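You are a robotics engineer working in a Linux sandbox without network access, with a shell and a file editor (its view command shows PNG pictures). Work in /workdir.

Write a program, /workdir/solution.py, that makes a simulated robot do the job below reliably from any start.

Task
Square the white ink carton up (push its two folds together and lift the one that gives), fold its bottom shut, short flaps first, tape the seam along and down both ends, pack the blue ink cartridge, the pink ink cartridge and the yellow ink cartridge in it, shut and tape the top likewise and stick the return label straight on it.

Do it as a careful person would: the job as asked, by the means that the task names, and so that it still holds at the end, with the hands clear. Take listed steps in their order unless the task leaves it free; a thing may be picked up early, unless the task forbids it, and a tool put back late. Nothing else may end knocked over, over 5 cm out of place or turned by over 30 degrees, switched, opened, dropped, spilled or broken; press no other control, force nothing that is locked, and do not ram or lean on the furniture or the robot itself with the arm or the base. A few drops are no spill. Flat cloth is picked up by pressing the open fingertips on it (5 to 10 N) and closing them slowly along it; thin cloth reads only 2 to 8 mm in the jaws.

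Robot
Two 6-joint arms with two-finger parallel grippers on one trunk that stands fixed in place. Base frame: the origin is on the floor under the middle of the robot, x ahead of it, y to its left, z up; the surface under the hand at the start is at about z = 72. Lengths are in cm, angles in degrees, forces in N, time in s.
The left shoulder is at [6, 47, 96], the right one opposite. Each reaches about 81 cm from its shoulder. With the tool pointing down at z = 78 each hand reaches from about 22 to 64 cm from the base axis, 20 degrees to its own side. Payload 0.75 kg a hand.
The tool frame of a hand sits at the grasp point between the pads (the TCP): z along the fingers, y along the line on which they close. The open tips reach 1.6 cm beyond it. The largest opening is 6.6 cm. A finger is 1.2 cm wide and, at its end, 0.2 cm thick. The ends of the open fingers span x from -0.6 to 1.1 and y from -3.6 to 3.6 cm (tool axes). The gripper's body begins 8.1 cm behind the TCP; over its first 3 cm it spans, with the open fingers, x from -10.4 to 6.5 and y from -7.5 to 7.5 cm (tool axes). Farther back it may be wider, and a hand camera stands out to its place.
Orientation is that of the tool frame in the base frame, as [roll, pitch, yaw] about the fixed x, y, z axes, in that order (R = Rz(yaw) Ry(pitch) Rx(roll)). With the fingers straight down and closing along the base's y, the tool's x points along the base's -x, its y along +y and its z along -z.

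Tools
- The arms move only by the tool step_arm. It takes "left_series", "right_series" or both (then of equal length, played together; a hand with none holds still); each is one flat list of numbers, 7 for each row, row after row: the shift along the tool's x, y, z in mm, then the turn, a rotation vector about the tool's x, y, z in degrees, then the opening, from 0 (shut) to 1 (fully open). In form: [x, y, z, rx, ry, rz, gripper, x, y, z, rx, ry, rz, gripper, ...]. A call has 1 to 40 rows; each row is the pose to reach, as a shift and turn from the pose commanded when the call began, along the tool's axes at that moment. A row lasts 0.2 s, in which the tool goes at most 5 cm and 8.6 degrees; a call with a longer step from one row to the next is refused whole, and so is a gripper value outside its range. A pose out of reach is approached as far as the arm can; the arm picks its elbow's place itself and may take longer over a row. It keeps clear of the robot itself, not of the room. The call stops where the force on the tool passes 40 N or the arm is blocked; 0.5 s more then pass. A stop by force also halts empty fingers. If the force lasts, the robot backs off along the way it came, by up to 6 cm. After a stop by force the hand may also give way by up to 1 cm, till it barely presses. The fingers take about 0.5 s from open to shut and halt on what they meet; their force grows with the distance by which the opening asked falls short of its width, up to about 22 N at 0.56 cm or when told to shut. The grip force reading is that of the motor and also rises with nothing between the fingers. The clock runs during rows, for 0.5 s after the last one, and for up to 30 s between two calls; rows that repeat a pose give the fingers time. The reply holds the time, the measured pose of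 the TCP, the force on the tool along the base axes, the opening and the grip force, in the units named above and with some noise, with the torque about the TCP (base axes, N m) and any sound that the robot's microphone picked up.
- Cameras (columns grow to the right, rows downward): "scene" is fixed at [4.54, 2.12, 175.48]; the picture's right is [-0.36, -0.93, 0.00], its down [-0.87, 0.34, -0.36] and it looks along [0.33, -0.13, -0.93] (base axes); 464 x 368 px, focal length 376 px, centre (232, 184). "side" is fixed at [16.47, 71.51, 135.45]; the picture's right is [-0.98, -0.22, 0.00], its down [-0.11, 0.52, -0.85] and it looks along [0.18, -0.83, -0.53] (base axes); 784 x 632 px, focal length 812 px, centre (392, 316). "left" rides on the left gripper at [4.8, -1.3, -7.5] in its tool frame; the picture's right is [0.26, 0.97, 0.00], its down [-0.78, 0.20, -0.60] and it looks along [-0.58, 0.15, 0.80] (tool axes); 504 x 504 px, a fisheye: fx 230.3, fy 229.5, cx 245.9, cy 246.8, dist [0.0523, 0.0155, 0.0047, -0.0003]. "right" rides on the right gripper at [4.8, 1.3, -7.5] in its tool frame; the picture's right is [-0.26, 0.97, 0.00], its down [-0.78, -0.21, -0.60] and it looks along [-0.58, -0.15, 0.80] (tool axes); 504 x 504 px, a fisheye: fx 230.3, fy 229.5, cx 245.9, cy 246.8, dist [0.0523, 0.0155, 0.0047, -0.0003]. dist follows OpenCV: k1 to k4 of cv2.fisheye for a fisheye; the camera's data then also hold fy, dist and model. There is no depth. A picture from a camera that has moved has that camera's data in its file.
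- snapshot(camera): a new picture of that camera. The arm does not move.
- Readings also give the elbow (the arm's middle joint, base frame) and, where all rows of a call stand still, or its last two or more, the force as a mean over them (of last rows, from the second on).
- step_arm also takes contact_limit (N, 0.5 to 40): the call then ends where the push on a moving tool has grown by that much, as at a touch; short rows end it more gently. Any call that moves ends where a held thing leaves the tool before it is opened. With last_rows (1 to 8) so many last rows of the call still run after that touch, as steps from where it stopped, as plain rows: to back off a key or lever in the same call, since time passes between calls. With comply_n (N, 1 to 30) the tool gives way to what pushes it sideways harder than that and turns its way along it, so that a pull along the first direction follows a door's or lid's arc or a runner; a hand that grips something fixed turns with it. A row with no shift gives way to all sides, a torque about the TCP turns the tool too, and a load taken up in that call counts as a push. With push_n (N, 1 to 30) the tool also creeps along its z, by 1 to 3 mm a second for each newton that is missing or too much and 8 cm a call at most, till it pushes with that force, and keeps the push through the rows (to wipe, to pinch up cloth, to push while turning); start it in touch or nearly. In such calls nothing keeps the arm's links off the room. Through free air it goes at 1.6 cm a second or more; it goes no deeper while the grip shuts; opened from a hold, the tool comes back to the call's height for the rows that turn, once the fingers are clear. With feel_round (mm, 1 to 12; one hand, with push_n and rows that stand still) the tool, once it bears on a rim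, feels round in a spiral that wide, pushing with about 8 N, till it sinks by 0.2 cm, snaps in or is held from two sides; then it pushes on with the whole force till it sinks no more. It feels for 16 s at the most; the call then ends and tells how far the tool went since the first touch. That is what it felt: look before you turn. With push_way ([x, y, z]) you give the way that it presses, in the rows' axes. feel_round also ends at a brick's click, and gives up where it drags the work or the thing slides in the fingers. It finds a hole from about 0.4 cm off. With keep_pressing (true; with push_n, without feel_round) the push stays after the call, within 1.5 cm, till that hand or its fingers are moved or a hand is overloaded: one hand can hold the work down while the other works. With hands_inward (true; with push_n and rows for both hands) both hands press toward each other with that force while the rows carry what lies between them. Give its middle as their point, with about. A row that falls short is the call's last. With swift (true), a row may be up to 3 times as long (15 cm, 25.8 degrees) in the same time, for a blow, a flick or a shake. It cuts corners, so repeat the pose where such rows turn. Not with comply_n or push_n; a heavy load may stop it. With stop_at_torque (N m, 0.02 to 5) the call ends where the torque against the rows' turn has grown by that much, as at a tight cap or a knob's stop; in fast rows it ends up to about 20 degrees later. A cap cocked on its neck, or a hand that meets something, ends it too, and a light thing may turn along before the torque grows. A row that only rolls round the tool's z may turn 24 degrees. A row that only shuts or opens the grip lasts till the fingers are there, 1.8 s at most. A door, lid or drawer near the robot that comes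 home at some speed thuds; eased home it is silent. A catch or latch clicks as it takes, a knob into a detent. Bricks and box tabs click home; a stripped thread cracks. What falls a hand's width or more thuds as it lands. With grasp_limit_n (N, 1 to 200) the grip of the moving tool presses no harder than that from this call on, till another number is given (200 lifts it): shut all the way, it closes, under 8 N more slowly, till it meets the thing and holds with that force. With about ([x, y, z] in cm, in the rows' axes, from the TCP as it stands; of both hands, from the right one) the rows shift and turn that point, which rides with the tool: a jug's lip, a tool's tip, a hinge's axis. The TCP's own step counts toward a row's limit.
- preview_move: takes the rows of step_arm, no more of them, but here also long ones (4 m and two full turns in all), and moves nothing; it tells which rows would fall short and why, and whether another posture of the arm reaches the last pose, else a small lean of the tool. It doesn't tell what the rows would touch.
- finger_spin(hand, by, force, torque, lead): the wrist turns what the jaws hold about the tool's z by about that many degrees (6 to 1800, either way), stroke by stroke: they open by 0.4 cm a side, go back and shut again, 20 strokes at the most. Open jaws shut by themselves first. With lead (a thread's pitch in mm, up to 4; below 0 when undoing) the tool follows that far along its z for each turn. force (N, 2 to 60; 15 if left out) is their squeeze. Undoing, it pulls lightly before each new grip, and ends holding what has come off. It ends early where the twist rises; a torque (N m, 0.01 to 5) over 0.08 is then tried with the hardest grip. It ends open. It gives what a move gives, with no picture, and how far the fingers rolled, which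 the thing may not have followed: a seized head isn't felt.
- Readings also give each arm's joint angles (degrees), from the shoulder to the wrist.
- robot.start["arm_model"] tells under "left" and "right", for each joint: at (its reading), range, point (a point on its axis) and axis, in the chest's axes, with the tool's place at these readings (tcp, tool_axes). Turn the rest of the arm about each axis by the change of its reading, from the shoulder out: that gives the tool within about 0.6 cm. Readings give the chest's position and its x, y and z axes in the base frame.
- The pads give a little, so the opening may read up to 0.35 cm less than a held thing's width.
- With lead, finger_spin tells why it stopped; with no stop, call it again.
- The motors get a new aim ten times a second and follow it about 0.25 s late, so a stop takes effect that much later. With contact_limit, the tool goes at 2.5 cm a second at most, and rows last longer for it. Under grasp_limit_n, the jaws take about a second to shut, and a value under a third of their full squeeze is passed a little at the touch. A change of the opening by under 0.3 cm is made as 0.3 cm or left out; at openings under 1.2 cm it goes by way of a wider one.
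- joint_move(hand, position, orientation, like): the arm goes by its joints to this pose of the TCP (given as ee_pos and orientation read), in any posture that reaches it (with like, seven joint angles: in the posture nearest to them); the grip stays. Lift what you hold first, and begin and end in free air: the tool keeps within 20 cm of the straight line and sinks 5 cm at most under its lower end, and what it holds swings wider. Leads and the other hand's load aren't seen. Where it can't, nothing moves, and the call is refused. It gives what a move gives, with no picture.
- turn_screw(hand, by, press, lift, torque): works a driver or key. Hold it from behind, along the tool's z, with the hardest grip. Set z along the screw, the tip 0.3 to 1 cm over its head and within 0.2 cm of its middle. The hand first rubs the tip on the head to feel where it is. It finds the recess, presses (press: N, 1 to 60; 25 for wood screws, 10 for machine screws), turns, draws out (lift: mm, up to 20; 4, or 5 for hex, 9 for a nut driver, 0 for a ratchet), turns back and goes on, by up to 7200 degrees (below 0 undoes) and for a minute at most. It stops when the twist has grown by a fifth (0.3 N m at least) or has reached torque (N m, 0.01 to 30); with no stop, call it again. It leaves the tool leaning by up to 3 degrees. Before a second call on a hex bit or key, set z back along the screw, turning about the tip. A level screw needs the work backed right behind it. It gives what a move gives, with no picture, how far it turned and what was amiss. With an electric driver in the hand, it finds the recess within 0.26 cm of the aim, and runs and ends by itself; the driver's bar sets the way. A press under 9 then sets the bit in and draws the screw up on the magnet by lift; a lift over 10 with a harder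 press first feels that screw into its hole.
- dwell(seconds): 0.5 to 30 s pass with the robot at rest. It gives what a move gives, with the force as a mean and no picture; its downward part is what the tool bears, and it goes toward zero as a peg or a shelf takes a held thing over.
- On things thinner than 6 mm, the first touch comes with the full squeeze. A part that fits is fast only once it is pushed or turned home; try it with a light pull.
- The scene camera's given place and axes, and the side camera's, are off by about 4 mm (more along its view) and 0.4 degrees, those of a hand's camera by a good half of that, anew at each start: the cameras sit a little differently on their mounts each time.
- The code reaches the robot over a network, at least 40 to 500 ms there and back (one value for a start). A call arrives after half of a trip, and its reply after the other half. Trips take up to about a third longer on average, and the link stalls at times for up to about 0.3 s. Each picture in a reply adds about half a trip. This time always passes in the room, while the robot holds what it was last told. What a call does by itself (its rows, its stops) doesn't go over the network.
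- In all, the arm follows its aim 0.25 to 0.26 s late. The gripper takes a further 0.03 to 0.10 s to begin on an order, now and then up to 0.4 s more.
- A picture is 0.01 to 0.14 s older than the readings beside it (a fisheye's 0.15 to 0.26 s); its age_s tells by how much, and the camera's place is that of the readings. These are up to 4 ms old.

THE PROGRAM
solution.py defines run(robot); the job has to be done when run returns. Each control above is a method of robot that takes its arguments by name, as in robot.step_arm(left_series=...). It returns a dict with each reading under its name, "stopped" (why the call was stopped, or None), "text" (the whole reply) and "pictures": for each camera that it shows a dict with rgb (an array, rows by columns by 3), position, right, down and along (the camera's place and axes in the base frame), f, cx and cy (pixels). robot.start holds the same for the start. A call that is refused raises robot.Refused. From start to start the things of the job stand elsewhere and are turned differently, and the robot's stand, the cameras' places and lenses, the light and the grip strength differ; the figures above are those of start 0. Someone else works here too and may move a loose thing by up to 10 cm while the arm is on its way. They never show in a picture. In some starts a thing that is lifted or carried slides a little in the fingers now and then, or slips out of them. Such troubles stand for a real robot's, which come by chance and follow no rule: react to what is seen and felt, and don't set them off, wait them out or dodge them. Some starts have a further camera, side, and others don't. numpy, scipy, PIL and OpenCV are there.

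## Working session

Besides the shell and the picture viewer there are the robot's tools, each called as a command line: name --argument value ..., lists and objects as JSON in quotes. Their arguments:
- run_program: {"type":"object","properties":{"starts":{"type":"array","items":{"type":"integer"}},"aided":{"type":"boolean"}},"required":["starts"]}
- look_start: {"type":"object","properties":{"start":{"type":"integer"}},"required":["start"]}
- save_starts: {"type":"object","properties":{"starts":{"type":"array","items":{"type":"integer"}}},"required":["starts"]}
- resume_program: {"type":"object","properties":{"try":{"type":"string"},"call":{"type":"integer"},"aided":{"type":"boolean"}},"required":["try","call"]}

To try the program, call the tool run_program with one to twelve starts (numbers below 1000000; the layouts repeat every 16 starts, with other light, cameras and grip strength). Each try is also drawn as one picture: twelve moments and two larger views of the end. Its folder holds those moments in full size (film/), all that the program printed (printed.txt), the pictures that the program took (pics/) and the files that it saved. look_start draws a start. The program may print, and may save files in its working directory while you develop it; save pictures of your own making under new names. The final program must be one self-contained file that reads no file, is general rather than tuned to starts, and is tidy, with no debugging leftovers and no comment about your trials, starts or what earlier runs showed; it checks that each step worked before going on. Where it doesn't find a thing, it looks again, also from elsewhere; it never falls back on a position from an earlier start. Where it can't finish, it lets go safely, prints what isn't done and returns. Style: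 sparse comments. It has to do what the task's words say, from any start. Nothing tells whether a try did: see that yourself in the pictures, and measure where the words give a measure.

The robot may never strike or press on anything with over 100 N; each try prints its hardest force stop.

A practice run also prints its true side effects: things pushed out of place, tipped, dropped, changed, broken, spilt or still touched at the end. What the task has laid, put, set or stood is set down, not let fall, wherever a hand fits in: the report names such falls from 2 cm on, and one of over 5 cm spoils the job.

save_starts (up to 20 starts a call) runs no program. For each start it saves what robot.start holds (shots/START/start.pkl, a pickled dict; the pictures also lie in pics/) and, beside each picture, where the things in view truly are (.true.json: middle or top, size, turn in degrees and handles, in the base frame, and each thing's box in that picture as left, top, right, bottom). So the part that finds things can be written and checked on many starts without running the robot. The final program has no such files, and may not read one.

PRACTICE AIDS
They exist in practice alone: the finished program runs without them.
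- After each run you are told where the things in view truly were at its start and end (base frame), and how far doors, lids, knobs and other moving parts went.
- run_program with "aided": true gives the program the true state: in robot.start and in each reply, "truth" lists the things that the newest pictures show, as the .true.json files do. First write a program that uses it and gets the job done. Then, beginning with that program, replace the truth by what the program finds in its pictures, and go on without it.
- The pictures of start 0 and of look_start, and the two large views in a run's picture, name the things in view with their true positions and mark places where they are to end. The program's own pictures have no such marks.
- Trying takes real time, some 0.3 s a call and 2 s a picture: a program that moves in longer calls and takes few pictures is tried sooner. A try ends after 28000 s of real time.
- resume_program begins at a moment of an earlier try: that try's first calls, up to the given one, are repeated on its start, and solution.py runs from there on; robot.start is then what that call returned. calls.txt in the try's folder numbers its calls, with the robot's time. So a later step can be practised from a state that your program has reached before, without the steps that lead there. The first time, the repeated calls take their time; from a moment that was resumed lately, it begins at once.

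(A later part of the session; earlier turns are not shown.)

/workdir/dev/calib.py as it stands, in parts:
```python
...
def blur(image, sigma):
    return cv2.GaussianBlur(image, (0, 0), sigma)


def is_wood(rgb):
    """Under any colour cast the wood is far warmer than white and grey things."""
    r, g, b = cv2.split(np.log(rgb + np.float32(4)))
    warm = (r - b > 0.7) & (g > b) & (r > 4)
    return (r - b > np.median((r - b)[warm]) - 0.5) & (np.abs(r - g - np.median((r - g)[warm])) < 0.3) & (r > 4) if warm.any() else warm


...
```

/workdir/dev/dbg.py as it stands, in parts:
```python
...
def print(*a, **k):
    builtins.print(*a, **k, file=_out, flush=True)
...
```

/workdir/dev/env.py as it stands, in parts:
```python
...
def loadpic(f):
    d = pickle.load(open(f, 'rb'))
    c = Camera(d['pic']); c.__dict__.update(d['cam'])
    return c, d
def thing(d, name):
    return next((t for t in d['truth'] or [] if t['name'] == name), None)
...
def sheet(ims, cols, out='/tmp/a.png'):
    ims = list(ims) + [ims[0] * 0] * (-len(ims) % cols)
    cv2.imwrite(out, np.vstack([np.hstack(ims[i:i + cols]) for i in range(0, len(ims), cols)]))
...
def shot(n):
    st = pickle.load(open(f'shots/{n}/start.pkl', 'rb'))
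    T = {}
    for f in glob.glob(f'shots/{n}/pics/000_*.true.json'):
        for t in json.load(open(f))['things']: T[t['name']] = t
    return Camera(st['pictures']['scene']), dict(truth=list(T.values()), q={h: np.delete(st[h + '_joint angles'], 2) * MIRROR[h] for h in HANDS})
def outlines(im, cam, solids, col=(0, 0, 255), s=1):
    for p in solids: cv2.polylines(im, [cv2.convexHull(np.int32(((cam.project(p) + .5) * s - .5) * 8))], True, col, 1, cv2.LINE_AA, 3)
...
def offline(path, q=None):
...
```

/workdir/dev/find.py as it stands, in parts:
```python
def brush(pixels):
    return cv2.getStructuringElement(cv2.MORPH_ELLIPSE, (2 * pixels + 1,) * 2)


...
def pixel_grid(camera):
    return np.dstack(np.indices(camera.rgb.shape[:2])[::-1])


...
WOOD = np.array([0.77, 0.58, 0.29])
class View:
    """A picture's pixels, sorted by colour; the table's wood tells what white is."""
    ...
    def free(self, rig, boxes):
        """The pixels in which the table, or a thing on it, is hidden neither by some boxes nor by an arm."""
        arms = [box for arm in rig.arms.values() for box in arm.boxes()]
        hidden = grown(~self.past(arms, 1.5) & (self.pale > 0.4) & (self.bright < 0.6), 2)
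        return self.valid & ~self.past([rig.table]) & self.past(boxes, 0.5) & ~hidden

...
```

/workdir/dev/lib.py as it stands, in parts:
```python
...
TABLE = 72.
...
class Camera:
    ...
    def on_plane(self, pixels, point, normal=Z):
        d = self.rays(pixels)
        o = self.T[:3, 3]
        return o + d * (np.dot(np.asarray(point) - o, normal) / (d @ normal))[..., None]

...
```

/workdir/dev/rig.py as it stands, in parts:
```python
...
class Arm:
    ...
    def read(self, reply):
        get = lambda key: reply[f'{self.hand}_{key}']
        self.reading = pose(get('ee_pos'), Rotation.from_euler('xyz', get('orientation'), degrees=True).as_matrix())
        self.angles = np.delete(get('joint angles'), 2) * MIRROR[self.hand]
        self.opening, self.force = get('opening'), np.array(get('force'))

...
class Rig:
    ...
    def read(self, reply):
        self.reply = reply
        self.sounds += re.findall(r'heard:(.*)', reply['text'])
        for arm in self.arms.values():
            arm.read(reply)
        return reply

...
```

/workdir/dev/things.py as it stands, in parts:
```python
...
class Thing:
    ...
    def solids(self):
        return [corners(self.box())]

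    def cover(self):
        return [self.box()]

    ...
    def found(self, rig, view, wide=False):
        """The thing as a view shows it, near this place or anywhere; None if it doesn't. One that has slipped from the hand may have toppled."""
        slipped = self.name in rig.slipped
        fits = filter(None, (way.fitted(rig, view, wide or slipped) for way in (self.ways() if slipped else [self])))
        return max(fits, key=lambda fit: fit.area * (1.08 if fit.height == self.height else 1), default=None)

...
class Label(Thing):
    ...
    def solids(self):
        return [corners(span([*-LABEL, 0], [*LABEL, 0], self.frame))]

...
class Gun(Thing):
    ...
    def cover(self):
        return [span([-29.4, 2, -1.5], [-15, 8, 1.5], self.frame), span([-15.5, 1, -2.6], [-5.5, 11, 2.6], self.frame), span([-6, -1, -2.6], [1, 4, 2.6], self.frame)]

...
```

```bash
cd /workdir; echo "=== 71"; sed -n '/^#### 3/,$p' runs/091_start71/out.txt | grep -vE '^  choose' | sed -E 's/ lag [-0-9.,]+ fit/ fit/; s/ o[0-9.]+ F/ F/' | cut -c1-130 | head -100
```

```text
=== 71
#### 3 tape its bottom
find q0.85 carton 43.0,-3.2,131.6,108.5,94,51,118,82 err -1.9,1.3,2.6,18.5,nan,nan,nan,nan | off -0.7,1.0,1.8 
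  bare 0.8352683
confirm q0.85 carton 43.0,-3.2,131.4,109.3,94,50,118,83 err -2.2,1.6,2.4,21.9,-3,nan,29,44 | off -0.0,-0.0,-0.1 scene
193steered l 34.5,2.0,86.8 lag 0.0,-0.2,0.1 F -1,0,-1 | r 44.4,-22.9,86.7 lag 0.1,0.0,0.2 F -2,1,-1 |  C=[39.6, -9.6, 84.6]/-50/90
ck round 194 t 448 real 855
find q0.88 carton 45.2,-5.3,130.5,84.8,94,55,118,85 err -0.5,-0.4,-0.5,-5.2,nan,nan,nan,nan | off 5.7,5.2,-8.5 
  bare 0.8329586
confirm q0.87 carton 44.9,-4.9,129.5,81.7,94,61,118,79 err -1.0,0.2,-1.5,-5.7,-3,8,29,41 | off -0.3,0.4,-1.0 scene
202steered l 36.7,0.8,86.5 lag -0.0,-0.3,0.4 F -0,2,-0 | r 42.4,-21.7,86.7 lag -0.0,0.1,0.2 F 2,-3,-1 |  C=[34.8, -15.6, 84.7]/-40
ck round 203 t 474 real 897
find q0.83 carton 39.3,-10.1,138.2,92.9,94,62,118,74 err -0.5,-0.2,-1.8,2.9,nan,nan,29,36 | off -0.2,0.4,-0.8 
  bare 0.9152055
confirm q0.85 carton 39.3,-10.4,140.6,87.7,94,59,118,81 err -0.7,-0.3,0.6,0.3,-3,6,29,43 | off 0.0,-0.3,2.4 scene
209held l 35.8,-6.7,90.5 lag -0.2,-0.0,-0.4 F 2,-5,12 | r 29.9,-51.7,107.9 lag -0.0,-0.3,0.1 F 0,0,0 |  C=[35.1, -15.2, 84.7]/-40/
confirm q0.92 gun 61.2,-59.7,345.2 err -0.4,-0.1,0.2 | off 0.1,-0.2,0.0 right
ck gun 218 t 516 real 975
 223 -13.2,-5.7,-28.0 p0,0 at -13.6,-0.1,-5.7 ang -27,-0,-0 fit 48,-0,-0 18.7,1.2 0.20 F -3,-3,-3
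 225 -12.5,-4.2,-28.0 p3,0 at -12.6,0.6,-6.5 ang -25,1,0 fit 48,-2,-0 18.8,1.3 0.21 F -5,-2,-7
 227 -12.5,-3.0,-28.0 p3,0 at -12.6,0.2,-4.0 ang -25,0,-1 fit 48,-4,-1 18.8,1.3 0.20 F -5,-1,-8 rip
 229 -12.5,-1.2,-28.0 p3,0 at -12.5,-0.1,-0.5 ang -26,-1,-0 fit 48,-5,-1 18.8,1.3 0.22 F -4,2,-6 rip
229leg l 35.7,-6.5,90.1 lag -0.2,-0.2,-0.0 F -0,1,14 | r 58.4,-24.0,104.1 lag -0.0,-0.0,0.0 F 2,-4,-6 |  C=[35.0, -15.0, 84.7]/-40
 233 -12.9,2.2,-15.0 p0,0 at -11.8,-0.3,3.1 ang -19,-1,0 fit 48,-2,-1 18.8,1.3 0.22 F 3,3,-8
 235 -10.2,2.1,5.0 p0,0 at -9.8,-0.3,2.4 ang 3,-1,0 fit 48,-1,-1 18.9,1.3 0.21 F -1,-5,-2
 237 -10.2,2.1,5.0 p0,0 at -10.4,0.1,2.1 ang 4,-0,1 fit 48,-1,-0 18.8,1.3 0.22 F -1,-2,-4
 239 -9.2,1.2,5.0 p-0,-4 at -9.1,-0.0,0.9 ang 4,0,0 fit 46,-0,-1 18.8,1.2 0.20 F -0,-3,-1 rip
 241 -6.8,1.2,5.3 p-0,-4 at -7.1,-0.2,0.9 ang 6,0,0 fit 46,-0,-1 18.9,1.2 0.19 F -1,-6,5 rip
 243 -4.0,1.2,9.1 p-0,-4 at -4.2,0.0,0.9 ang 9,1,0 fit 46,-0,-1 18.8,1.2 0.19 F -1,-7,2
ck beside 246 t 566 real 1112
 248 -1.2,1.2,12.8 p-0,-4 at -1.3,0.0,0.9 ang 13,0,1 fit 46,-0,-1 18.9,1.2 0.19 F -1,-3,0 rip
 250 1.6,1.2,16.6 p-0,-4 at 1.1,-0.3,1.0 ang 17,-1,0 fit 46,-0,-0 18.9,1.2 0.18 F -1,0,1 rip
 252 4.4,1.2,20.4 p-0,-4 at 3.4,0.2,1.0 ang 22,0,-0 fit 46,-0,-0 18.9,1.2 0.16 F -5,5,2 rip rip
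 254 7.2,1.2,24.2 p-0,-4 at 6.6,0.2,1.0 ang 26,1,-0 fit 45,-1,-1 18.8,1.2 0.18 F -4,6,3
 256 10.0,1.2,28.0 p-0,-4 at 9.9,0.2,1.0 ang 28,1,-0 fit 44,-1,-1 18.8,1.2 0.18 F -4,6,2
 258 9.9,2.2,28.0 p0,0 at 11.0,0.0,1.1 ang 26,1,1 fit 44,-0,-0 18.9,1.2 0.18 F 2,-4,-1
 260 4.4,1.9,20.4 p0,0 at 4.4,-0.0,1.6 ang 20,1,0 fit 44,-0,-0 18.8,1.2 0.18 F 1,-5,-1
 262 7.2,1.2,24.2 p-0,-4 at 6.2,-0.6,1.0 ang 25,-2,1 fit 44,-0,-0 18.8,1.2 0.19 F -2,3,4 rip rip
 264 10.0,1.2,28.0 p-0,-4 at 9.2,0.0,1.0 ang 30,0,-0 fit 44,-1,-0 18.8,1.2 0.18 F -5,7,3 rip
 266 13.2,1.2,61.0 p0,0 at 14.3,0.3,-0.3 ang 59,1,-0 fit 43,1,-0 18.8,1.2 0.22 F 5,-4,-4 rip
 268 13.2,-0.7,61.0 p0,0 at 13.2,-0.1,-1.2 ang 60,1,-1 fit 43,1,-0 18.8,1.2 0.21 F 7,-5,-4 rip
 270 12.5,-0.7,61.0 p-3,-0 at 12.7,0.1,-1.8 ang 59,1,1 fit 43,2,1 18.9,1.1 0.20 F 12,-9,-5 rip
 272 12.5,-4.2,61.0 p-3,-0 at 12.8,0.2,-2.7 ang 59,1,2 fit 41,3,1 18.8,1.2 0.20 F 4,0,-3 rip
 274 12.5,-6.2,61.0 p-3,-0 at 12.7,-0.1,-5.3 ang 60,0,2 fit 40,3,2 18.8,1.1 0.20 F 6,-0,-1 rip
274leg l 40.3,-2.8,89.8 lag -0.3,-0.4,0.4 F 1,-0,12 | r 20.7,9.3,96.4 lag -0.0,0.0,0.0 F -4,4,-1 |  bb=90 bt=11 fb=90 ft=-2 lb=96 
 278 12.7,-5.3,50.0 p-3,-0 at 12.7,0.6,-7.2 ang 52,2,-1 fit 39,3,3 18.8,1.1 0.19 F 11,-7,-6
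 280 12.7,-7.2,42.0 p-3,-0 at 12.8,0.2,-7.4 ang 42,1,0 fit 39,3,3 18.8,1.1 0.19 F 8,-6,-5
 282 12.8,-7.4,34.0 p-3,-0 at 13.6,-0.1,-7.0 ang 34,-0,0 fit 38,3,3 18.8,1.1 0.20 F 10,-6,-3
 284 13.6,-7.0,26.0 p-3,-0 at 14.4,-0.1,-6.6 ang 26,-0,1 fit 38,3,4 18.8,1.2 0.19 F 9,-8,-2
 287 -14.0,7.0,-6.8 p0,0 at -14.5,-0.7,5.9 ang -7,-6,-3 fit 43,1,0 19.0,1.2 0.20 F 2,3,-7 snap
288taped l 40.3,-2.9,98.8 lag -0.3,-0.3,0.1 F -0,-0,-1 | r 54.9,-22.4,113.7 lag 0.1,0.9,0.9 F 1,1,-2 |  C=[35.0, -14.7, 84.6]/-39/
ck round 295 t 656 real 1345
find q0.84 carton 39.7,-7.9,132.8,102.9,90,90,90,90 err -0.2,0.8,-8.2,12.9,nan,nan,nan,nan | off 0.4,2.1,-5.5 
  bare 0.26014277
confirm q0.85 carton 39.6,-8.6,135.5,98.3,90,90,90,90 err -0.5,0.4,-5.5,10.8,-6,-0,-1,-0 | off -0.1,-0.7,2.7 scene
301steered l 35.0,1.9,87.0 lag 0.0,-0.1,-0.1 F -0,-0,-1 | r 43.8,-22.8,86.8 lag 0.2,0.0,0.1 F -4,-2,-1 |  C=[34.9, -15.4, 84.6]/-3
ck round 302 t 677 real 1377
find q0.83 carton 39.7,-8.6,134.2,99.9,90,90,90,90 err 0.2,0.6,-9.8,9.9,nan,nan,nan,-0 | off 0.2,1.9,-4.8 
  bare 0.25501484
confirm q0.86 carton 39.2,-9.5,140.8,91.6,90,90,90,90 err -0.5,-0.1,-3.2,4.1,-6,-0,-1,-0 | off -0.5,-0.9,6.6 scene
308held l 36.4,-5.0,90.1 lag -0.2,0.0,0.0 F 2,-2,14 | r 29.7,-52.0,108.0 lag 0.2,-0.1,0.0 F 0,1,-0 |  C=[34.9, -15.3, 84.6]/-36/90
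confirm q0.92 gun 60.9,-61.3,339.8 err -0.4,-0.3,-0.2 | off 0.0,-0.4,-0.4 right
ck gun 317 t 720 real 1442
 322 -13.2,-5.7,-28.0 p0,0 at -13.4,-0.0,-5.9 ang -28,-0,0 fit 47,-0,-0 19.2,1.4 0.19 F 0,1,-4
 324 -12.5,-4.2,-28.0 p3,0 at -13.1,0.7,-6.8 ang -23,1,-2 fit 46,-4,-2 19.2,1.5 0.18 F -4,-1,-9
 326 -12.5,-3.0,-28.0 p3,0 at -13.0,1.1,-4.1 ang -24,2,-5 fit 44,-7,-6 19.3,1.5 0.18 F -6,-2,-9
 328 -12.5,-1.2,-28.0 p3,0 at -13.1,1.3,-1.6 ang -27,2,-3 fit 43,-7,-9 19.3,1.5 0.19 F -9,-3,-8
 330 -14.3,-1.6,-28.0 p0,0 at -13.0,-0.6,0.3 ang -31,-2,1 fit 42,-6,-8 19.4,1.5 0.20 F -1,-3,-6
 332 -13.2,-5.7,-28.0 p0,0 at -13.1,0.1,-5.2 ang -29,-2,1 fit 42,-6,-8 19.4,1.5 0.20 F 3,4,-6
 334 -12.5,-4.2,-28.0 p4,0 at -13.1,0.2,-5.9 ang -26,0,0 fit 43,-6,-8 19.4,1.5 0.18 F -4,0,-8
 336 -12.5,-3.0,-28.0 p4,0 at -13.0,0.0,-3.1 ang -26,-0,-1 fit 43,-6,-8 19.4,1.5 0.19 F -4,2,-8 rip
 338 -12.5,-1.2,-28.0 p4,0 at -13.0,-0.1,-1.3 ang -27,-0,0 fit 43,-6,-8 19.4,1.5 0.19 F -6,0,-7 rip
338leg l 36.3,-5.0,90.1 lag -0.2,-0.0,0.0 F -2,3,15 | r 58.8,-24.4,103.6 lag 0.0,-0.1,-0.0 F 4,-5,-7 |  C=[34.8, -15.3, 84.7]/-37/
 342 -12.9,2.2,-15.0 p0,0 at -12.2,-0.2,3.2 ang -18,-0,1 fit 43,-5,-8 19.4,1.5 0.20 F -2,-3,-4
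 344 -10.2,2.1,5.0 p0,0 at -10.2,-0.2,2.2 ang 4,-0,1 fit 43,-5,-8 19.4,1.4 0.19 F -1,-4,-4
 346 -9.2,1.2,5.0 p-0,-4 at -9.3,-0.3,0.8 ang 5,-0,0 fit 42,-5,-8 19.4,1.4 0.18 F -1,-8,5 rip
 348 -6.8,1.2,5.3 p-0,-4 at -7.0,-0.1,0.8 ang 6,-0,-0 fit 42,-5,-8 19.4,1.4 0.18 F -1,-5,1 rip
 350 -4.0,1.2,9.1 p-0,-4 at -4.1,-0.0,0.9 ang 9,-0,1 fit 43,-5,-8 19.4,1.4 0.17 F -0,-3,4 rip
ck beside 353 t 782 real 1598
 355 -1.2,1.2,12.8 p-0,-4 at -1.8,-0.1,0.9 ang 13,-1,0 fit 42,-4,-8 19.4,1.5 0.17 F -1,1,5 rip
 357 1.6,1.2,16.6 p-0,-4 at 1.0,-0.1,0.9 ang 18,-1,-0 fit 43,-4,-8 19.4,1.5 0.16 F -4,5,4 rip
 359 4.4,1.2,20.4 p-0,-4 at 4.0,-0.3,0.9 ang 21,-1,0 fit 44,-4,-7 19.4,1.5 0.15 F -4,5,3 rip
 361 7.2,1.2,24.2 p-0,-4 at 7.0,-0.4,1.0 ang 25,-1,0 fit 45,-5,-7 19.3,1.5 0.15 F -5,5,3 rip
 363 10.0,1.2,28.0 p-0,-4 at 9.8,-0.4,0.9 ang 29,-1,0 fit 46,-5,-7 19.4,1.5 0.14 F -5,4,3
  !! 364 ['right hand out of reach, approached as far as the arm can: row 18 (row 18: the arm is stretched; short by 0.4 cm and 1.
 365 13.2,1.2,61.0 p0,0 at 14.4,-0.1,-1.3 ang 52,1,2 fit 45,-1,-4 19.5,1.5 0.17 F -3,2,-4
  !! 366 ['right hand out of reach, approached as far as the arm can: row 2 (row 2: the arm is stretched; short by 0.8 cm and 4.0 
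 367 13.2,-0.7,61.0 p0,0 at 13.8,-0.0,-1.1 ang 56,1,1 fit 45,-0,-4 19.5,1.5 0.19 F -1,1,-3
  !! 368 ['stopped in row 5 (right hand): the arm was blocked; the commanded pose is now the measured one']
 369 13.2,-0.7,61.0 p0,0 at 13.1,0.5,-5.6 ang 56,3,0 fit 45,2,-3 19.6,1.5 0.19 F 6,-5,-4
 371 13.2,-0.7,61.0 p0,0 at 12.9,0.4,-3.2 ang 63,1,-2 fit 45,2,-3 19.7,1.5 0.19 F 6,-5,-9
  !! 372 ['stopped in row 5 (right hand): the arm was blocked; the commanded pose is now the measured one']
 373 12.5,-0.7,61.0 p-3,-0 at 12.0,1.3,-6.5 ang 65,2,-4 fit 45,2,-3 19.5,1.5 0.20 F -9,7,-4
 375 13.2,-6.5,61.0 p0,0 at 14.1,0.4,-8.8 ang 61,-1,-1 fit 45,2,-3 19.5,1.5 0.18 F 1,-0,-6 snap
  !! 376 ['stopped in row 7 (right hand): the arm was blocked; the commanded pose is now the measured one']
 377 13.2,-1.0,61.0 p0,0 at 13.3,0.6,-7.8 ang 62,0,-2 fit 45,2,-3 19.5,1.5 0.19 F 5,-4,-3 snap
 379 13.2,-1.0,61.0 p0,0 at 13.4,0.1,-1.0 ang 60,-0,-0 fit 45,2,-3 19.5,1.5 0.19 F -2,1,-3 snap
  !! 380 ['stopped in row 5 (right hand): the force on the tool passed its limit at 42 N (the readings are from after the stop); t
 381 12.5,-1.6,61.0 p-4,-0 at 11.4,1.3,-7.8 ang 66,2,-4 fit 45,2,-3 19.7,1.5 0.20 F -2,1,-4 snap
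  !! 382 ['stopped in row 5 (right hand): the arm was blocked; the commanded pose is now the measured one']
 383 12.6,-7.8,61.0 p0,0 at 12.8,1.3,-12.3 ang 63,0,-3 fit 45,2,-3 19.6,1.5 0.18 F -5,5,-2
```

```bash
cd /workdir; python3 - <<'E'
import cv2, numpy as np, glob
def near(s, n):
    fs = sorted(glob.glob(f'runs/091_start{s}/p*_scene.png'), key=lambda f: abs(int(f.split('/')[-1][1:4]) - n)); print(fs[0]); return cv2.imread(fs[0])
ims = [near(71, 184), near(71, 297), near(70, 480), near(70, 483)]
ims = [cv2.resize(i, None, fx=1.5, fy=1.5, interpolation=cv2.INTER_CUBIC) for i in ims]
cv2.imwrite('/tmp/a.png', np.vstack([np.hstack(ims[:2]), np.hstack(ims[2:])]))
E
sed -n '/^#### 2/,/^#### 3/p' runs/091_start71/out.txt | grep -E '^(find|confirm|[0-9]+shut)' | cut -c1-200; grep -E '^(find|confirm).*carton' runs/091_start70/out.txt | cut -c1-100 | head -24
```

```text
runs/091_start71/p185_scene.png
runs/091_start71/p297_scene.png
runs/091_start70/p482_scene.png
runs/091_start70/p484_scene.png
find q0.81 carton 41.1,-7.2,73.3,86.8,-0,-0,0,-0 err 0.1,0.4,-0.7,-7.0,nan,nan,-1,nan | off -0.0,-0.0,0.1 
confirm q0.63 carton 41.3,-6.6,73.0,79.0,-0,-0,0,-0 err 0.3,1.0,-1.0,-14.8,0,-0,-1,1 | off 0.2,0.7,-0.3 scene
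find q0.85 carton 41.1,-7.6,128.3,86.6,-0,-0,0,-0 err 0.2,-0.3,-0.7,-3.4,nan,nan,-1,0 | off 1.1,-1.1,0.3 
confirm q0.80 carton 40.7,-7.2,127.7,89.9,-0,-0,0,-0 err -0.5,0.5,-1.3,4.5,0,1,nan,0 | off -0.4,0.3,-0.5 scene
find q0.92 carton 41.4,-7.5,129.8,92.0,95,-0,95,-0 err 0.1,-0.2,-2.2,2.0,nan,nan,nan,1 | off 0.3,0.0,1.6 
confirm q0.91 carton 41.3,-7.6,130.9,88.2,95,-0,95,-0 err -0.2,0.1,-1.1,0.8,-2,1,-1,1 | off -0.0,-0.0,1.0 scene
181shut l 46.1,-3.6,99.7 lag 0.1,0.1,0.5 F -3,1,-3 | r 39.6,-8.9,99.6 lag 0.1,-0.1,0.7 F 3,3,0 |  C=[39.0, -9.4, 84.6]/-51/90 bb=53 bt=9 fb=38 ft=-1 lb=97 lt=1 LW=87 rb=89
find q0.85 carton 43.7,-4.2,129.8,100.7,94,54,118,81 err -1.2,0.4,0.8,10.7,nan,nan,nan,nan | off 0.8,2.0,-0.1 
find q0.95 carton 38.3,-0.2,0.3,1.8 | off 0.0,0.0,0.0 
confirm q0.94 carton 38.3,-0.1,0.5,2.0 err 0.5,-0.1,0.5,-0.0 | off -0.0,0.0,0.2 scene
find q0.95 carton 49.1,4.7,0.6,2.1 | off -0.4,-0.3,0.6 
confirm q0.86 carton 49.1,4.7,0.6,0.7 err 0.6,-0.1,0.6,-1.3 | off 0.0,0.0,-0.0 scene
find q0.85 carton 49.6,5.0,1.0,44.8 | off 0.4,0.4,0.4 
confirm q0.74 carton 62.3,4.5,-1.4,79.8 err 13.4,-0.6,-2.0,36.5 | off 12.8,-0.5,-2.5 scene
find q0.80 carton 49.5,5.0,1.0,44.8 | off -12.8,0.5,2.5 
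find q0.81 carton 41.6,-6.8,89.7,51.3,0,-0,0,0 err 0.6,-0.1,-0.3,0.7,nan,nan,0,nan | off -0.4,-0.8,-
confirm q0.81 carton 41.7,-7.1,90.6,51.3,0,-0,0,0 err 0.7,-0.3,0.6,0.7,-0,0,0,0 | off 0.1,-0.3,0.9 s
find q0.86 carton 41.3,-7.7,68.2,96.4,0,-0,0,0 err 0.4,0.0,0.2,-1.3,nan,nan,0,nan | off 0.3,0.3,-7.5
find q0.88 carton 41.3,-7.7,67.3,98.6,0,-0,0,0 err 0.5,0.0,-0.7,0.9,nan,nan,0,nan | off 0.1,0.0,-0.9
confirm q0.83 carton 41.4,-7.6,67.5,98.9,0,-0,0,0 err 0.5,0.1,-0.5,1.2,-0,-0,0,0 | off 0.0,0.0,0.2 s
find q0.87 carton 41.3,-7.6,128.3,87.7,0,-0,0,-0 err 0.6,-0.3,0.3,-2.3,nan,nan,0,-0 | off 1.3,-1.1,0
confirm q0.87 carton 41.3,-7.6,128.1,87.6,-0,-0,0,-0 err 0.5,-0.2,0.1,-1.3,-0,0,0,-0 | off 0.0,-0.0,
find q0.89 carton 41.6,-8.0,128.8,87.1,95,-0,95,-0 err 0.7,-0.3,0.8,-2.9,nan,nan,nan,-0 | off 0.3,-0
confirm q0.87 carton 41.7,-7.9,129.0,86.9,95,-0,95,-0 err 0.6,-0.0,1.0,-1.0,-3,0,3,-0 | off 0.1,0.1,
find q0.90 carton 45.2,-5.3,127.7,87.5,88,52,88,55 err 0.7,-0.5,0.7,-2.5,nan,nan,nan,nan | off 2.0,1
find q0.89 carton 45.2,-5.3,127.7,87.3,88,52,88,60 err 0.8,-0.5,0.7,-2.7,nan,nan,nan,nan | off 0.0,0
confirm q0.88 carton 45.2,-5.3,127.7,87.3,88,52,88,60 err 0.6,-0.2,0.7,-0.6,-10,-1,-4,22 | off 0.0,0
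find q0.92 carton 39.9,-10.7,139.0,85.5,99,54,88,37 err 0.9,-0.5,0.0,-4.5,nan,nan,-4,-1 | off 0.4,-0
confirm q0.89 carton 39.9,-10.7,139.1,85.5,99,52,88,38 err 0.7,-0.2,0.1,-1.9,1,-1,-4,0 | off -0.0,0.
find q0.93 carton 39.7,-10.2,139.7,87.6,90,90,90,90 err 0.7,-0.3,0.7,-2.4,nan,nan,-1,4 | off -0.2,0.
find q0.93 carton 39.7,-10.1,139.6,87.7,90,90,90,90 err 0.7,-0.3,0.6,-2.3,nan,nan,-1,4 | off -0.0,0.
confirm q0.93 carton 39.6,-10.1,138.8,89.3,90,90,90,90 err 0.4,-0.1,-0.2,1.8,-8,3,-1,4 | off -0.0,0.
```

View /tmp/a.png

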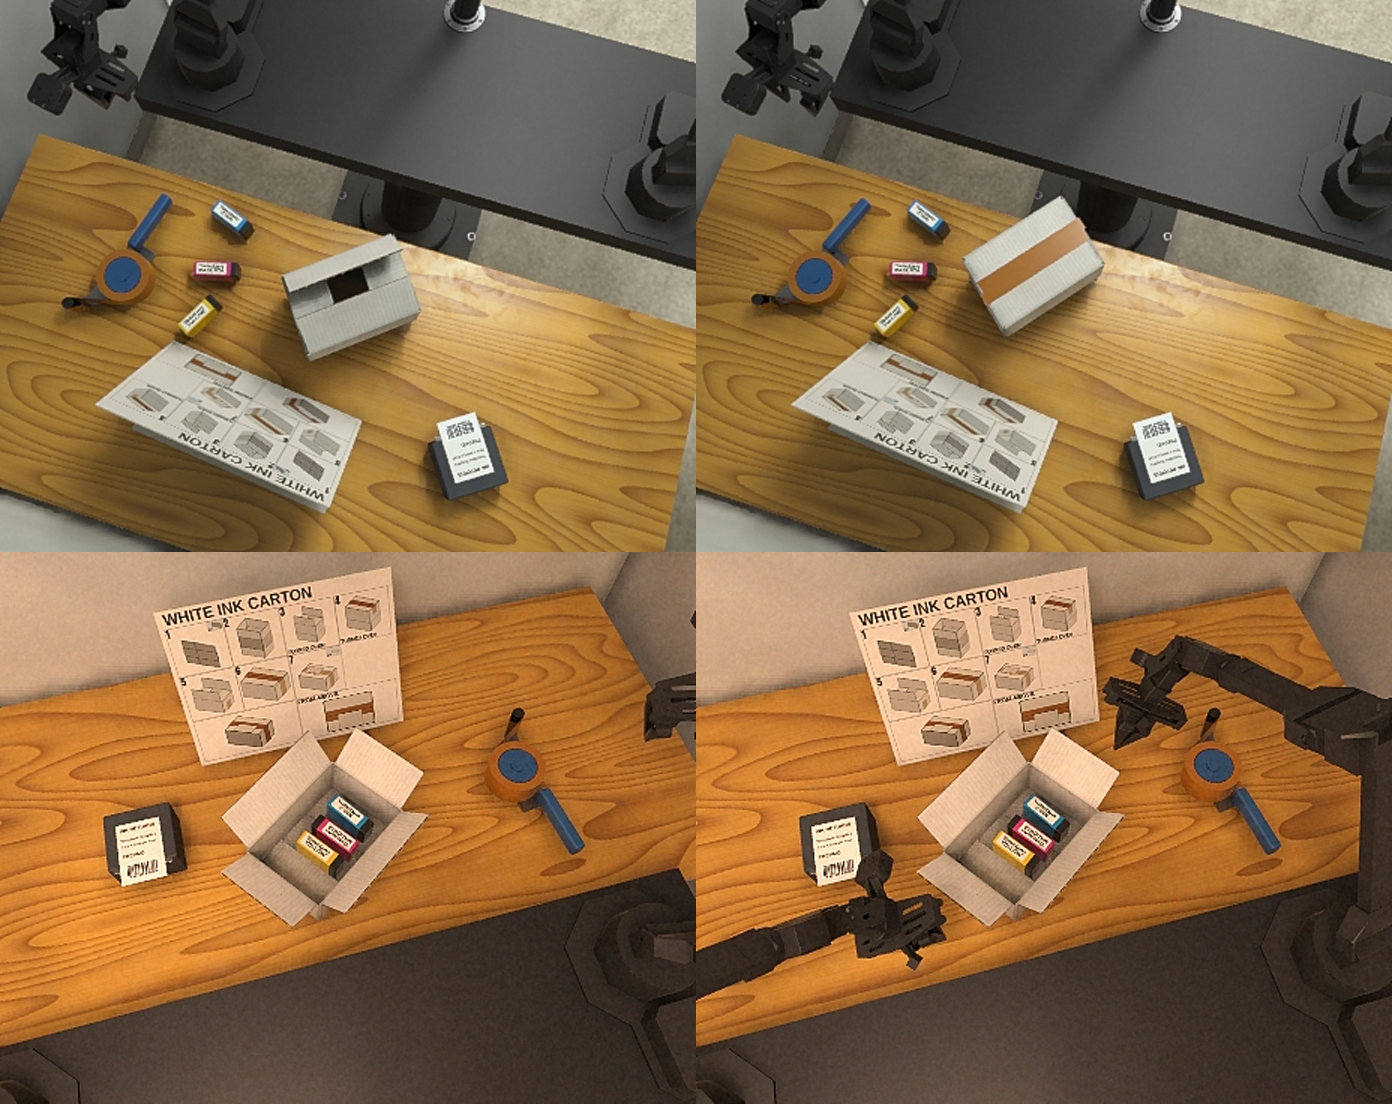

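```bash
cd /workdir; cat > /tmp/m1.py <<'E'
exec(open('/workdir/dev/env.py').read())
def state(s, n, run='091'):
    cks = sorted(int(f.split('_')[-1][:-4]) for f in glob.glob(f'runs/{run}_start{s}/ck_*.pkl'))
    rig = offline(f'{run}_start{s}/ck_{max(c for c in cks if c <= n)}.pkl')
    cam, d = loadpic(f'runs/{run}_start{s}/p{n:03d}_scene.pkl')
    for h, a in rig.arms.items(): a.angles = d['q'][h] - a.offset
    return rig, cam, d
if __name__ == '__main__':
    ims = []
    for s, n in ((71, 185), (71, 297), (70, 482), (70, 484)):
        rig, cam, d = state(s, n); v = View(cam); c = rig.things['carton']
        known = v.free(rig, [b for name in set(c.hiders) & set(rig.things) for b in rig.things[name].cover()])
        im = np.uint8(np.dstack([v.pale * 255, v.pale * 255 * known, v.pale * 255 * known + 70 * ~known]))
        im = cv2.resize(im, None, fx=1.5, fy=1.5)
        f = c.found(rig, v)
        outlines(im, cam, f.solids(), (0, 200, 0), 1.5); outlines(im, cam, rig.things['leaflet'].solids(), (0, 255, 255), 1.5)
        print(s, n, rig.things['leaflet'].numbers, f.numbers, thing(d, 'carton leaflet'))
        ims.append(im)
    sheet(ims, 2)
E
python3 /tmp/m1.py | cut -c1-250; grep -E '^survey' runs/091_start70/out.txt | cut -c1-120; grep -n -A8 "def is_wood" dev/*.py | grep -v _08 | grep -v _09 | cut -c1-200 | head -12
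```

```text
71 185 [ 64.63 -17.12  -7.12] [ 43.01  -3.23 131.28 108.59  93.92  50.66 117.96  81.76] None
71 297 [ 64.65 -17.02  -7.41] [ 39.67  -7.91 132.76 102.86  90.    90.    90.    90.  ] None
70 482 [ 41.2  -13.96  43.75] [ 40.34  -6.47 125.37  92.   -53.46 -41.96 -45.21 -45.64] None
70 484 [ 41.2  -13.96  43.75] [ 40.29  -6.38 125.51  92.35 -52.39 -41.96 -49.16 -45.78] None
survey q0.85 leafle 64.8,-7.7,-0.1 | off -10.2,0.3,-0.1 
survey q0.95 carton 38.3,-0.2,0.3,1.8 | off -6.7,-0.2,0.3 
survey q1.00 label 45.8,25.4,-0.5 err 0.5,-0.1,-0.5 | off -4.2,-4.6,-0.5 
survey q0.84 gun 55.8,-52.8,-1.5 err 0.7,0.1,0.5 | off -4.2,-12.8,-1.5 
survey q0.94 blue c 24.8,-34.4,3.1 err 0.5,-0.4,0.1 | off -20.2,-9.4,3.1 
survey q0.75 pink c 31.8,-34.4,-6.5 err 0.8,-0.4,-4.5 | off -13.2,-9.4,-6.5 
survey q0.92 yellow 39.2,-34.7,69.5 err 0.6,-0.2,0.5 | off -5.8,-9.7,69.5 
dev/calib.py:15:def is_wood(rgb):
dev/calib.py-16-    """Under any colour cast the wood is far warmer than white and grey things."""
dev/calib.py-17-    r, g, b = cv2.split(np.log(rgb + np.float32(4)))
dev/calib.py-18-    warm = (r - b > 0.7) & (g > b) & (r > 4)
dev/calib.py-19-    return (r - b > np.median((r - b)[warm]) - 0.5) & (np.abs(r - g - np.median((r - g)[warm])) < 0.3) & (r > 4) if warm.any() else warm
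dev/calib.py-20-
dev/calib.py-21-
dev/calib.py-22-def grain(camera):
dev/calib.py-23-    """The table's grain as seen from straight above, and where it is seen."""
--
```

View /tmp/a.png

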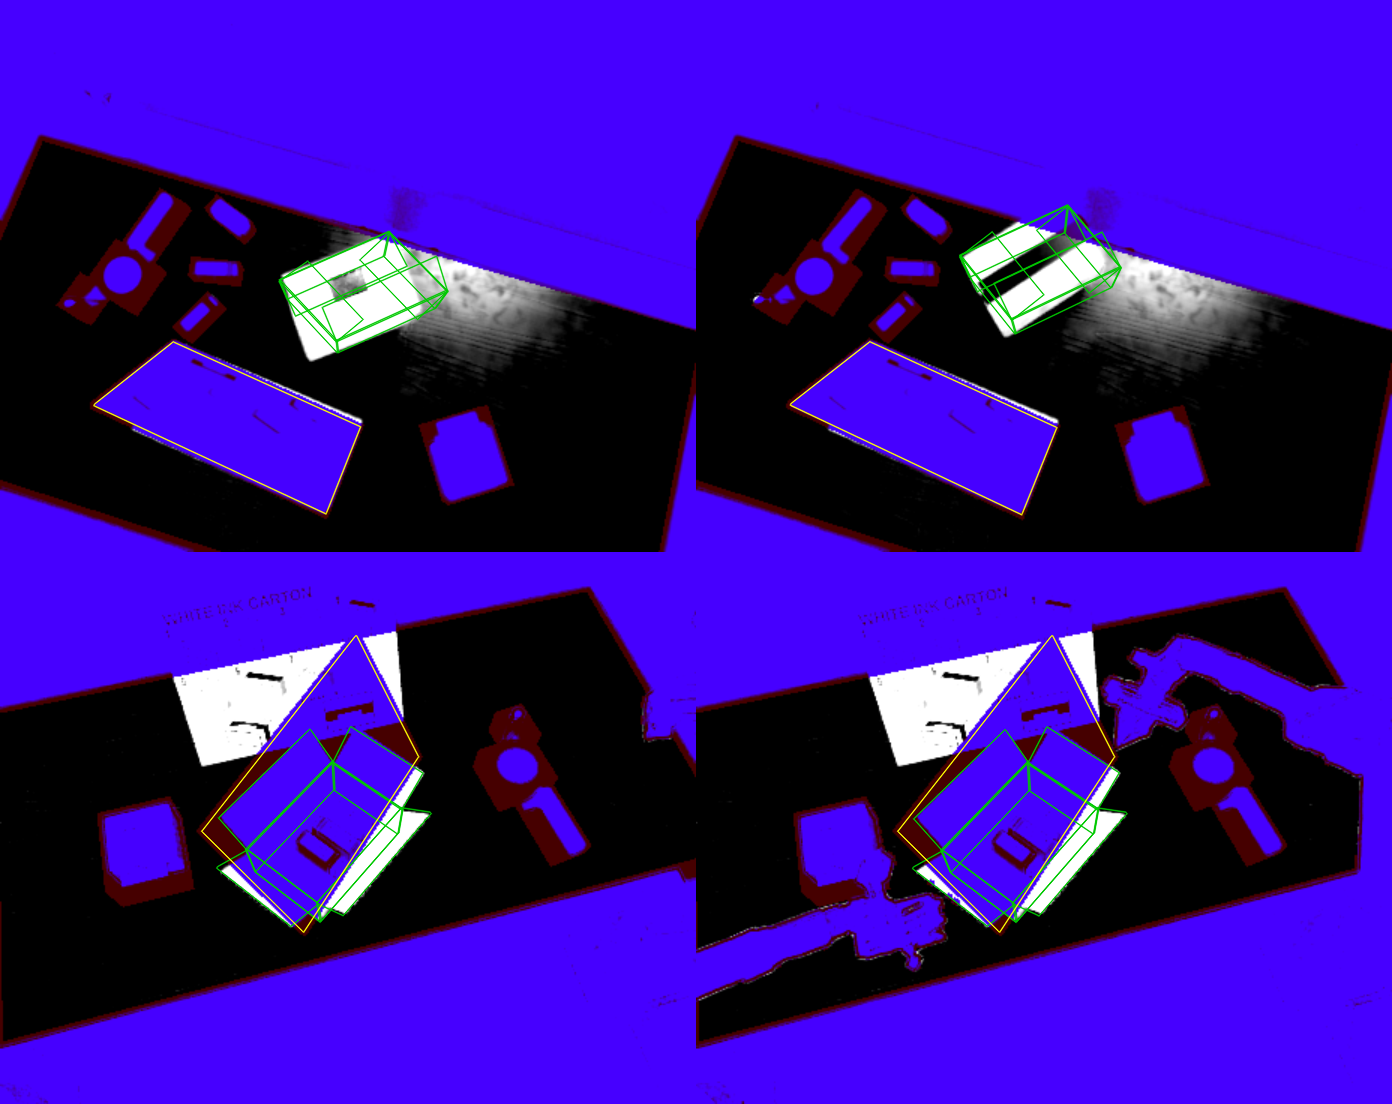

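```bash
cd /workdir; cat > /tmp/m2.py <<'E'
exec(open('/tmp/m1.py').read().split("if __name__")[0])
rig, cam, d = state(71, 297); v = View(cam)
white = np.median(cam.rgb[is_wood(cam.rgb)], 0) / WOOD; print('white', white)
for name, (x, y) in dict(glare=(325, 175), g2=(300, 165), g3=(340, 195), g4=(310, 200), wood=(330, 250), carton=(235, 195), c2=(205, 165), tape=(225, 176), t2=(245, 160), side=(250, 197)).items():
    p = cam.rgb[y-1:y+2, x-1:x+2].mean((0, 1)); n = p / white
    print(name, p.round(), n, 'warm %.2f' % ((n[0]-n[2])/(n[0]+n[2]+.06)/.43), 'pale %.2f' % v.pale[y, x])
out = []
for f in sorted(glob.glob('shots/*'), key=lambda f: int(f[6:])):
    n = int(f[6:]); cam, d = shot(n); v = View(cam)
    P = cam.on_plane(pixel_grid(cam), TABLE * Z)
    m = (P[..., 0] > 29) & (P[..., 0] < 60) & (P[..., 1] > -55) & (P[..., 1] < 35) & (v.pale > 0.15) & (v.pale < 0.85) & (v.bright > 0.8)
    m = cv2.morphologyEx(np.uint8(m), cv2.MORPH_OPEN, brush(2))
    if m.sum() > 30: out.append((n, int(m.sum()), cam.T[:3, 3].round()))
print(*out, sep='\n')
E
python3 /tmp/m2.py | cut -c1-200
```

```text
white [203.9  200.   182.76]
glare [136. 129. 110.] [0.67 0.64 0.6 ] warm 0.11 pale 1.00
g2 [66. 66. 63.] [0.32 0.33 0.35] warm -0.07 pale 1.00
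g3 [216. 183. 138.] [1.06 0.91 0.75] warm 0.38 pale 0.71
g4 [230. 200. 143.] [1.13 1.   0.78] warm 0.41 pale 0.63
wood [203. 159.  88.] [1.   0.8  0.48] warm 0.78 pale 0.03
carton [200. 198. 185.] [0.98 0.99 1.01] warm -0.04 pale 1.00
c2 [208. 208. 196.] [1.02 1.04 1.07] warm -0.06 pale 1.00
tape [167. 118.  66.] [0.82 0.59 0.36] warm 0.85 pale 0.00
t2 [185. 141.  97.] [0.91 0.71 0.53] warm 0.58 pale 0.37
side [92. 74. 47.] [0.45 0.37 0.26] warm 0.58 pale 0.24
(66, 80, array([ 24., -12., 175.]))
(71, 1347, array([ 69.,   2., 214.]))
```

```bash
cd /workdir; cat > /tmp/m3.py <<'E'
exec(open('/tmp/m1.py').read().split("if __name__")[0])
def warm(cam):
    rgb = cam.rgb; white = np.median(rgb[is_wood(rgb)], 0) / WOOD
    r, g, b = cv2.split(blur(np.float32(rgb / np.where(rgb > 250, rgb.clip(1), white)), 0.5))
    return r, (r - b) / (r + b + 0.06) / 0.43
res = []
for f in sorted(glob.glob('shots/*'), key=lambda f: int(f[6:])):
    n = int(f[6:]); cam, d = shot(n); r, w = warm(cam)
    t = thing(d, 'white ink carton inside top') or thing(d, 'white ink carton')
    P = cam.on_plane(pixel_grid(cam), (TABLE + 1) * Z)
    m = (np.linalg.norm(P[..., :2] - np.array(t['centre'][:2]) - [4, -6], axis=-1) < 8) & (r > 0.7)
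    res.append('%d:%.2f/%.2f' % (n, np.percentile(w[m], 50), np.median(r[m])) if m.sum() > 50 else '%d:-' % n)
print(*res)
rig, cam, d = state(71, 297); r, w = warm(cam)
print(w[150:210:4, 270:380:6].round(2)); print(r[150:210:4, 270:380:6].round(2))
E
python3 /tmp/m3.py | cut -c1-900
```

```text
Traceback (most recent call last):
  File "/tmp/m3.py", line 11, in <module>
    m = (np.linalg.norm(P[..., :2] - np.array(t['centre'][:2]) - [4, -6], axis=-1) < 8) & (r > 0.7)
                                              ~^^^^^^^^^^
TypeError: 'NoneType' object is not subscriptable
```

```bash
cd /workdir; sed -i "s/t = thing(d, 'white ink carton inside top') or thing(d, 'white ink carton')/t = thing(d, 'white ink carton inside top') or dict(centre=[38, 0])/" /tmp/m3.py; python3 /tmp/m3.py | cut -c1-900
```

```text
0:-0.03/0.96 1:-0.03/0.94 2:0.03/0.94 3:-0.04/0.96 4:-0.05/0.93 5:-0.04/0.98 6:-0.03/0.97 7:0.02/0.91 8:0.10/1.00 9:0.03/0.96 10:-0.04/0.99 11:-0.02/0.91 12:-0.02/0.96 13:-0.02/0.98 14:-0.00/0.94 15:-0.04/0.84 32:-0.00/0.92 33:0.00/0.93 34:-0.01/0.92 35:-0.04/0.95 36:-0.05/1.01 37:-0.03/0.99 38:-0.02/0.93 39:-0.04/0.92 40:-0.00/0.96 41:-0.02/0.92 42:-0.01/0.94 43:-0.01/0.88 44:0.00/0.93 45:-0.01/0.96 46:0.03/0.90 47:-0.06/0.92 48:-0.01/0.90 49:-0.01/0.95 50:-0.05/0.93 51:0.01/0.95 52:-0.02/0.94 53:0.01/0.99 54:-0.00/0.97 55:-0.01/0.91 56:-0.01/0.94 57:0.03/0.95 58:-0.02/0.98 59:-0.01/0.91 60:-0.01/0.97 61:-0.04/0.98 62:0.04/0.98 63:-0.03/0.97 64:0.00/0.98 65:-0.01/0.91 66:0.01/0.86 67:-0.02/0.92 68:-0.02/0.95 69:0.01/0.96 70:-0.07/0.94 71:-0.02/0.95
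[[ 0.39  0.27  0.13 -0.08 -0.08 -0.08 -0.06 -0.08  0.01  0.07  0.08  0.1   0.09  0.1   0.07  0.17  0.27  0.19  0.16]
 [ 0.23  0.16 -0.05 -0.08 -0.06 -0.07 -0.07 -0.09  0.05  0.08  0.08  0.08  0.1   0.1   0.08  0.09  0.07  0.07  0.32]
 [ 0.09 -0.02 -0.05 -0.08 -0.05 -0.09 -0.06 -0.11  0.06  0.08  0.08  0.09  0.09  0.1   0.09  0.09  0.1   0.09  0.09]
 [ 0.27  0.62 -0.02 -0.05  0.05 -0.08 -0.06 -0.05  0.08  0.1   0.1   0.1   0.09  0.1   0.08  0.08  0.1   0.09  0.09]
 [ 0.26  0.4   0.27  0.77  0.03 -0.07 -0.07 -0.02  0.08  0.1   0.09  0.09  0.09  0.09  0.1   0.1   0.09  0.1   0.09]
 [ 0.19  0.48  0.29  0.36  0.28  0.44  0.08  0.02  0.09  0.1   0.1   0.12  0.1   0.09  0.1   0.11  0.1   0.1   0.09]
 [ 0.03  0.36  0.27  0.25  0.21  0.29  0.16  0.23  0.17  0.09  0.12  0.1   0.13  0.1   0.11  0.12  0.1   0.1   0.09]
 [ 0.25  0.32  0.29  0.23  0.21  0.15  0.14  0.14  0.24  0.32  0.21  0.11  0.11  0.1   0.12  0.11  0.12  0.11  0.1 ]
 [ 0.25  0.39  0.32  0.2   0.2   0.2   0.29  0.2   0.27  0.31  0.3   0.33  0.26  0.14  0.1   0.11  0.1   0.1   0.1 ]
 [ 0.38  0.32  0.27  0.32  0.23  0.22  0.37  0.27  0.28  0.3   0.35  0.32  0.35  0.4   0.32  0.13  0.11  0.1   0.1 ]
 [ 0.47  0.38  0.35  0.33  0.27  0.26  0.34  0.33  0.28  0.33  0.4   0.36  0.42  0.37  0.41  0.43  0.37  0.16  0.11]
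 [ 0.49  0.4   0.37  0.29  0.34  0.32  0.33  0.47  0.3   0.32  0.34  0.39  0.45  0.46  0.42  0.49  0.56  0.63  0.47]
 [ 0.51  0.44  0.4   0.4   0.34  0.31  0.32  0.36  0.43  0.31  0.32  0.3   0.41  0.46  0.48  0.57  0.59  0.65  0.7 ]
 [ 0.5   0.5   0.42  0.43  0.46  0.39  0.33  0.37  0.37  0.36  0.34  0.43  0.43  0.45  0.48  0.55  0.57  0.66  0.74]
 [ 0.54  0.54  0.48  0.45  0.53  0.47  0.38  0.37  0.4   0.39  0.4   0.52  0.47  0.52  0.55  0.56  0.59  0.69  0.7 ]]
[[0.1  0.11 0.14 0.3  0.33 0.33 0.34 0.35 0.52 0.67 0.68 0.69 0.66 0.68 0.74 0.33 0.17 0.17 0.17]
 [0.1  0.12 0.25 0.3  0.34 0.24 0.34 0.36 0.61 0.66 0.67 0.72 0.66 0.68 0.71 0.71 0.75 0.63 0.17]
 [0.17 0.18 0.25 0.3  0.31 0.32 0.35 0.85 0.57 0.69 0.69 0.7  0.68 0.66 0.71 0.71 0.71 0.7  0.72]
 [0.97 0.24 0.27 0.3  0.13 0.32 0.34 0.33 0.58 0.66 0.67 0.68 0.71 0.68 0.7  0.72 0.71 0.69 0.69]
 [1.04 0.99 1.07 0.4  0.3  0.33 0.34 0.34 0.59 0.68 0.68 0.71 0.68 0.67 0.68 0.69 0.69 0.69 0.72]
 [1.06 1.02 1.11 1.06 1.14 0.6  0.35 0.42 0.6  0.67 0.65 0.64 0.68 0.68 0.67 0.67 0.71 0.69 0.7 ]
 [0.83 1.09 1.12 1.13 1.15 1.13 1.19 0.81 0.62 0.68 0.64 0.65 0.65 0.67 0.65 0.64 0.7  0.71 0.69]
 [0.64 1.13 1.14 1.15 1.14 1.16 1.17 1.16 1.13 0.88 0.64 0.62 0.65 0.67 0.64 0.65 0.68 0.65 0.68]
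 [0.93 0.97 1.11 1.18 1.17 1.17 1.16 1.15 1.1  0.95 1.   0.96 0.68 0.64 0.65 0.67 0.72 0.71 0.69]
 [1.06 1.09 1.12 1.06 1.11 1.1  0.99 1.14 1.13 1.13 0.98 0.99 1.01 1.   0.71 0.67 0.66 0.68 0.7 ]
 [0.93 1.1  1.11 1.14 1.13 1.11 1.04 1.03 1.   1.08 1.11 1.13 0.98 0.96 0.99 0.98 0.82 0.69 0.69]
 [1.02 1.07 1.03 1.14 1.13 1.13 1.13 1.03 1.09 1.04 1.01 1.02 1.09 1.09 1.09 1.02 0.92 0.9  0.86]
 [1.04 1.08 1.09 1.08 1.07 1.13 1.14 1.13 1.08 1.12 1.08 1.08 0.98 0.99 1.1  1.08 1.06 1.05 1.02]
 [1.07 1.   1.05 1.07 1.07 1.08 1.07 1.14 1.14 1.14 1.13 1.08 1.05 1.04 0.98 0.94 1.07 1.05 1.02]
 [1.03 1.   1.09 1.1  0.98 1.02 1.07 1.07 1.04 1.14 1.14 1.09 1.11 1.08 1.04 1.04 0.98 0.93 1.05]]
```

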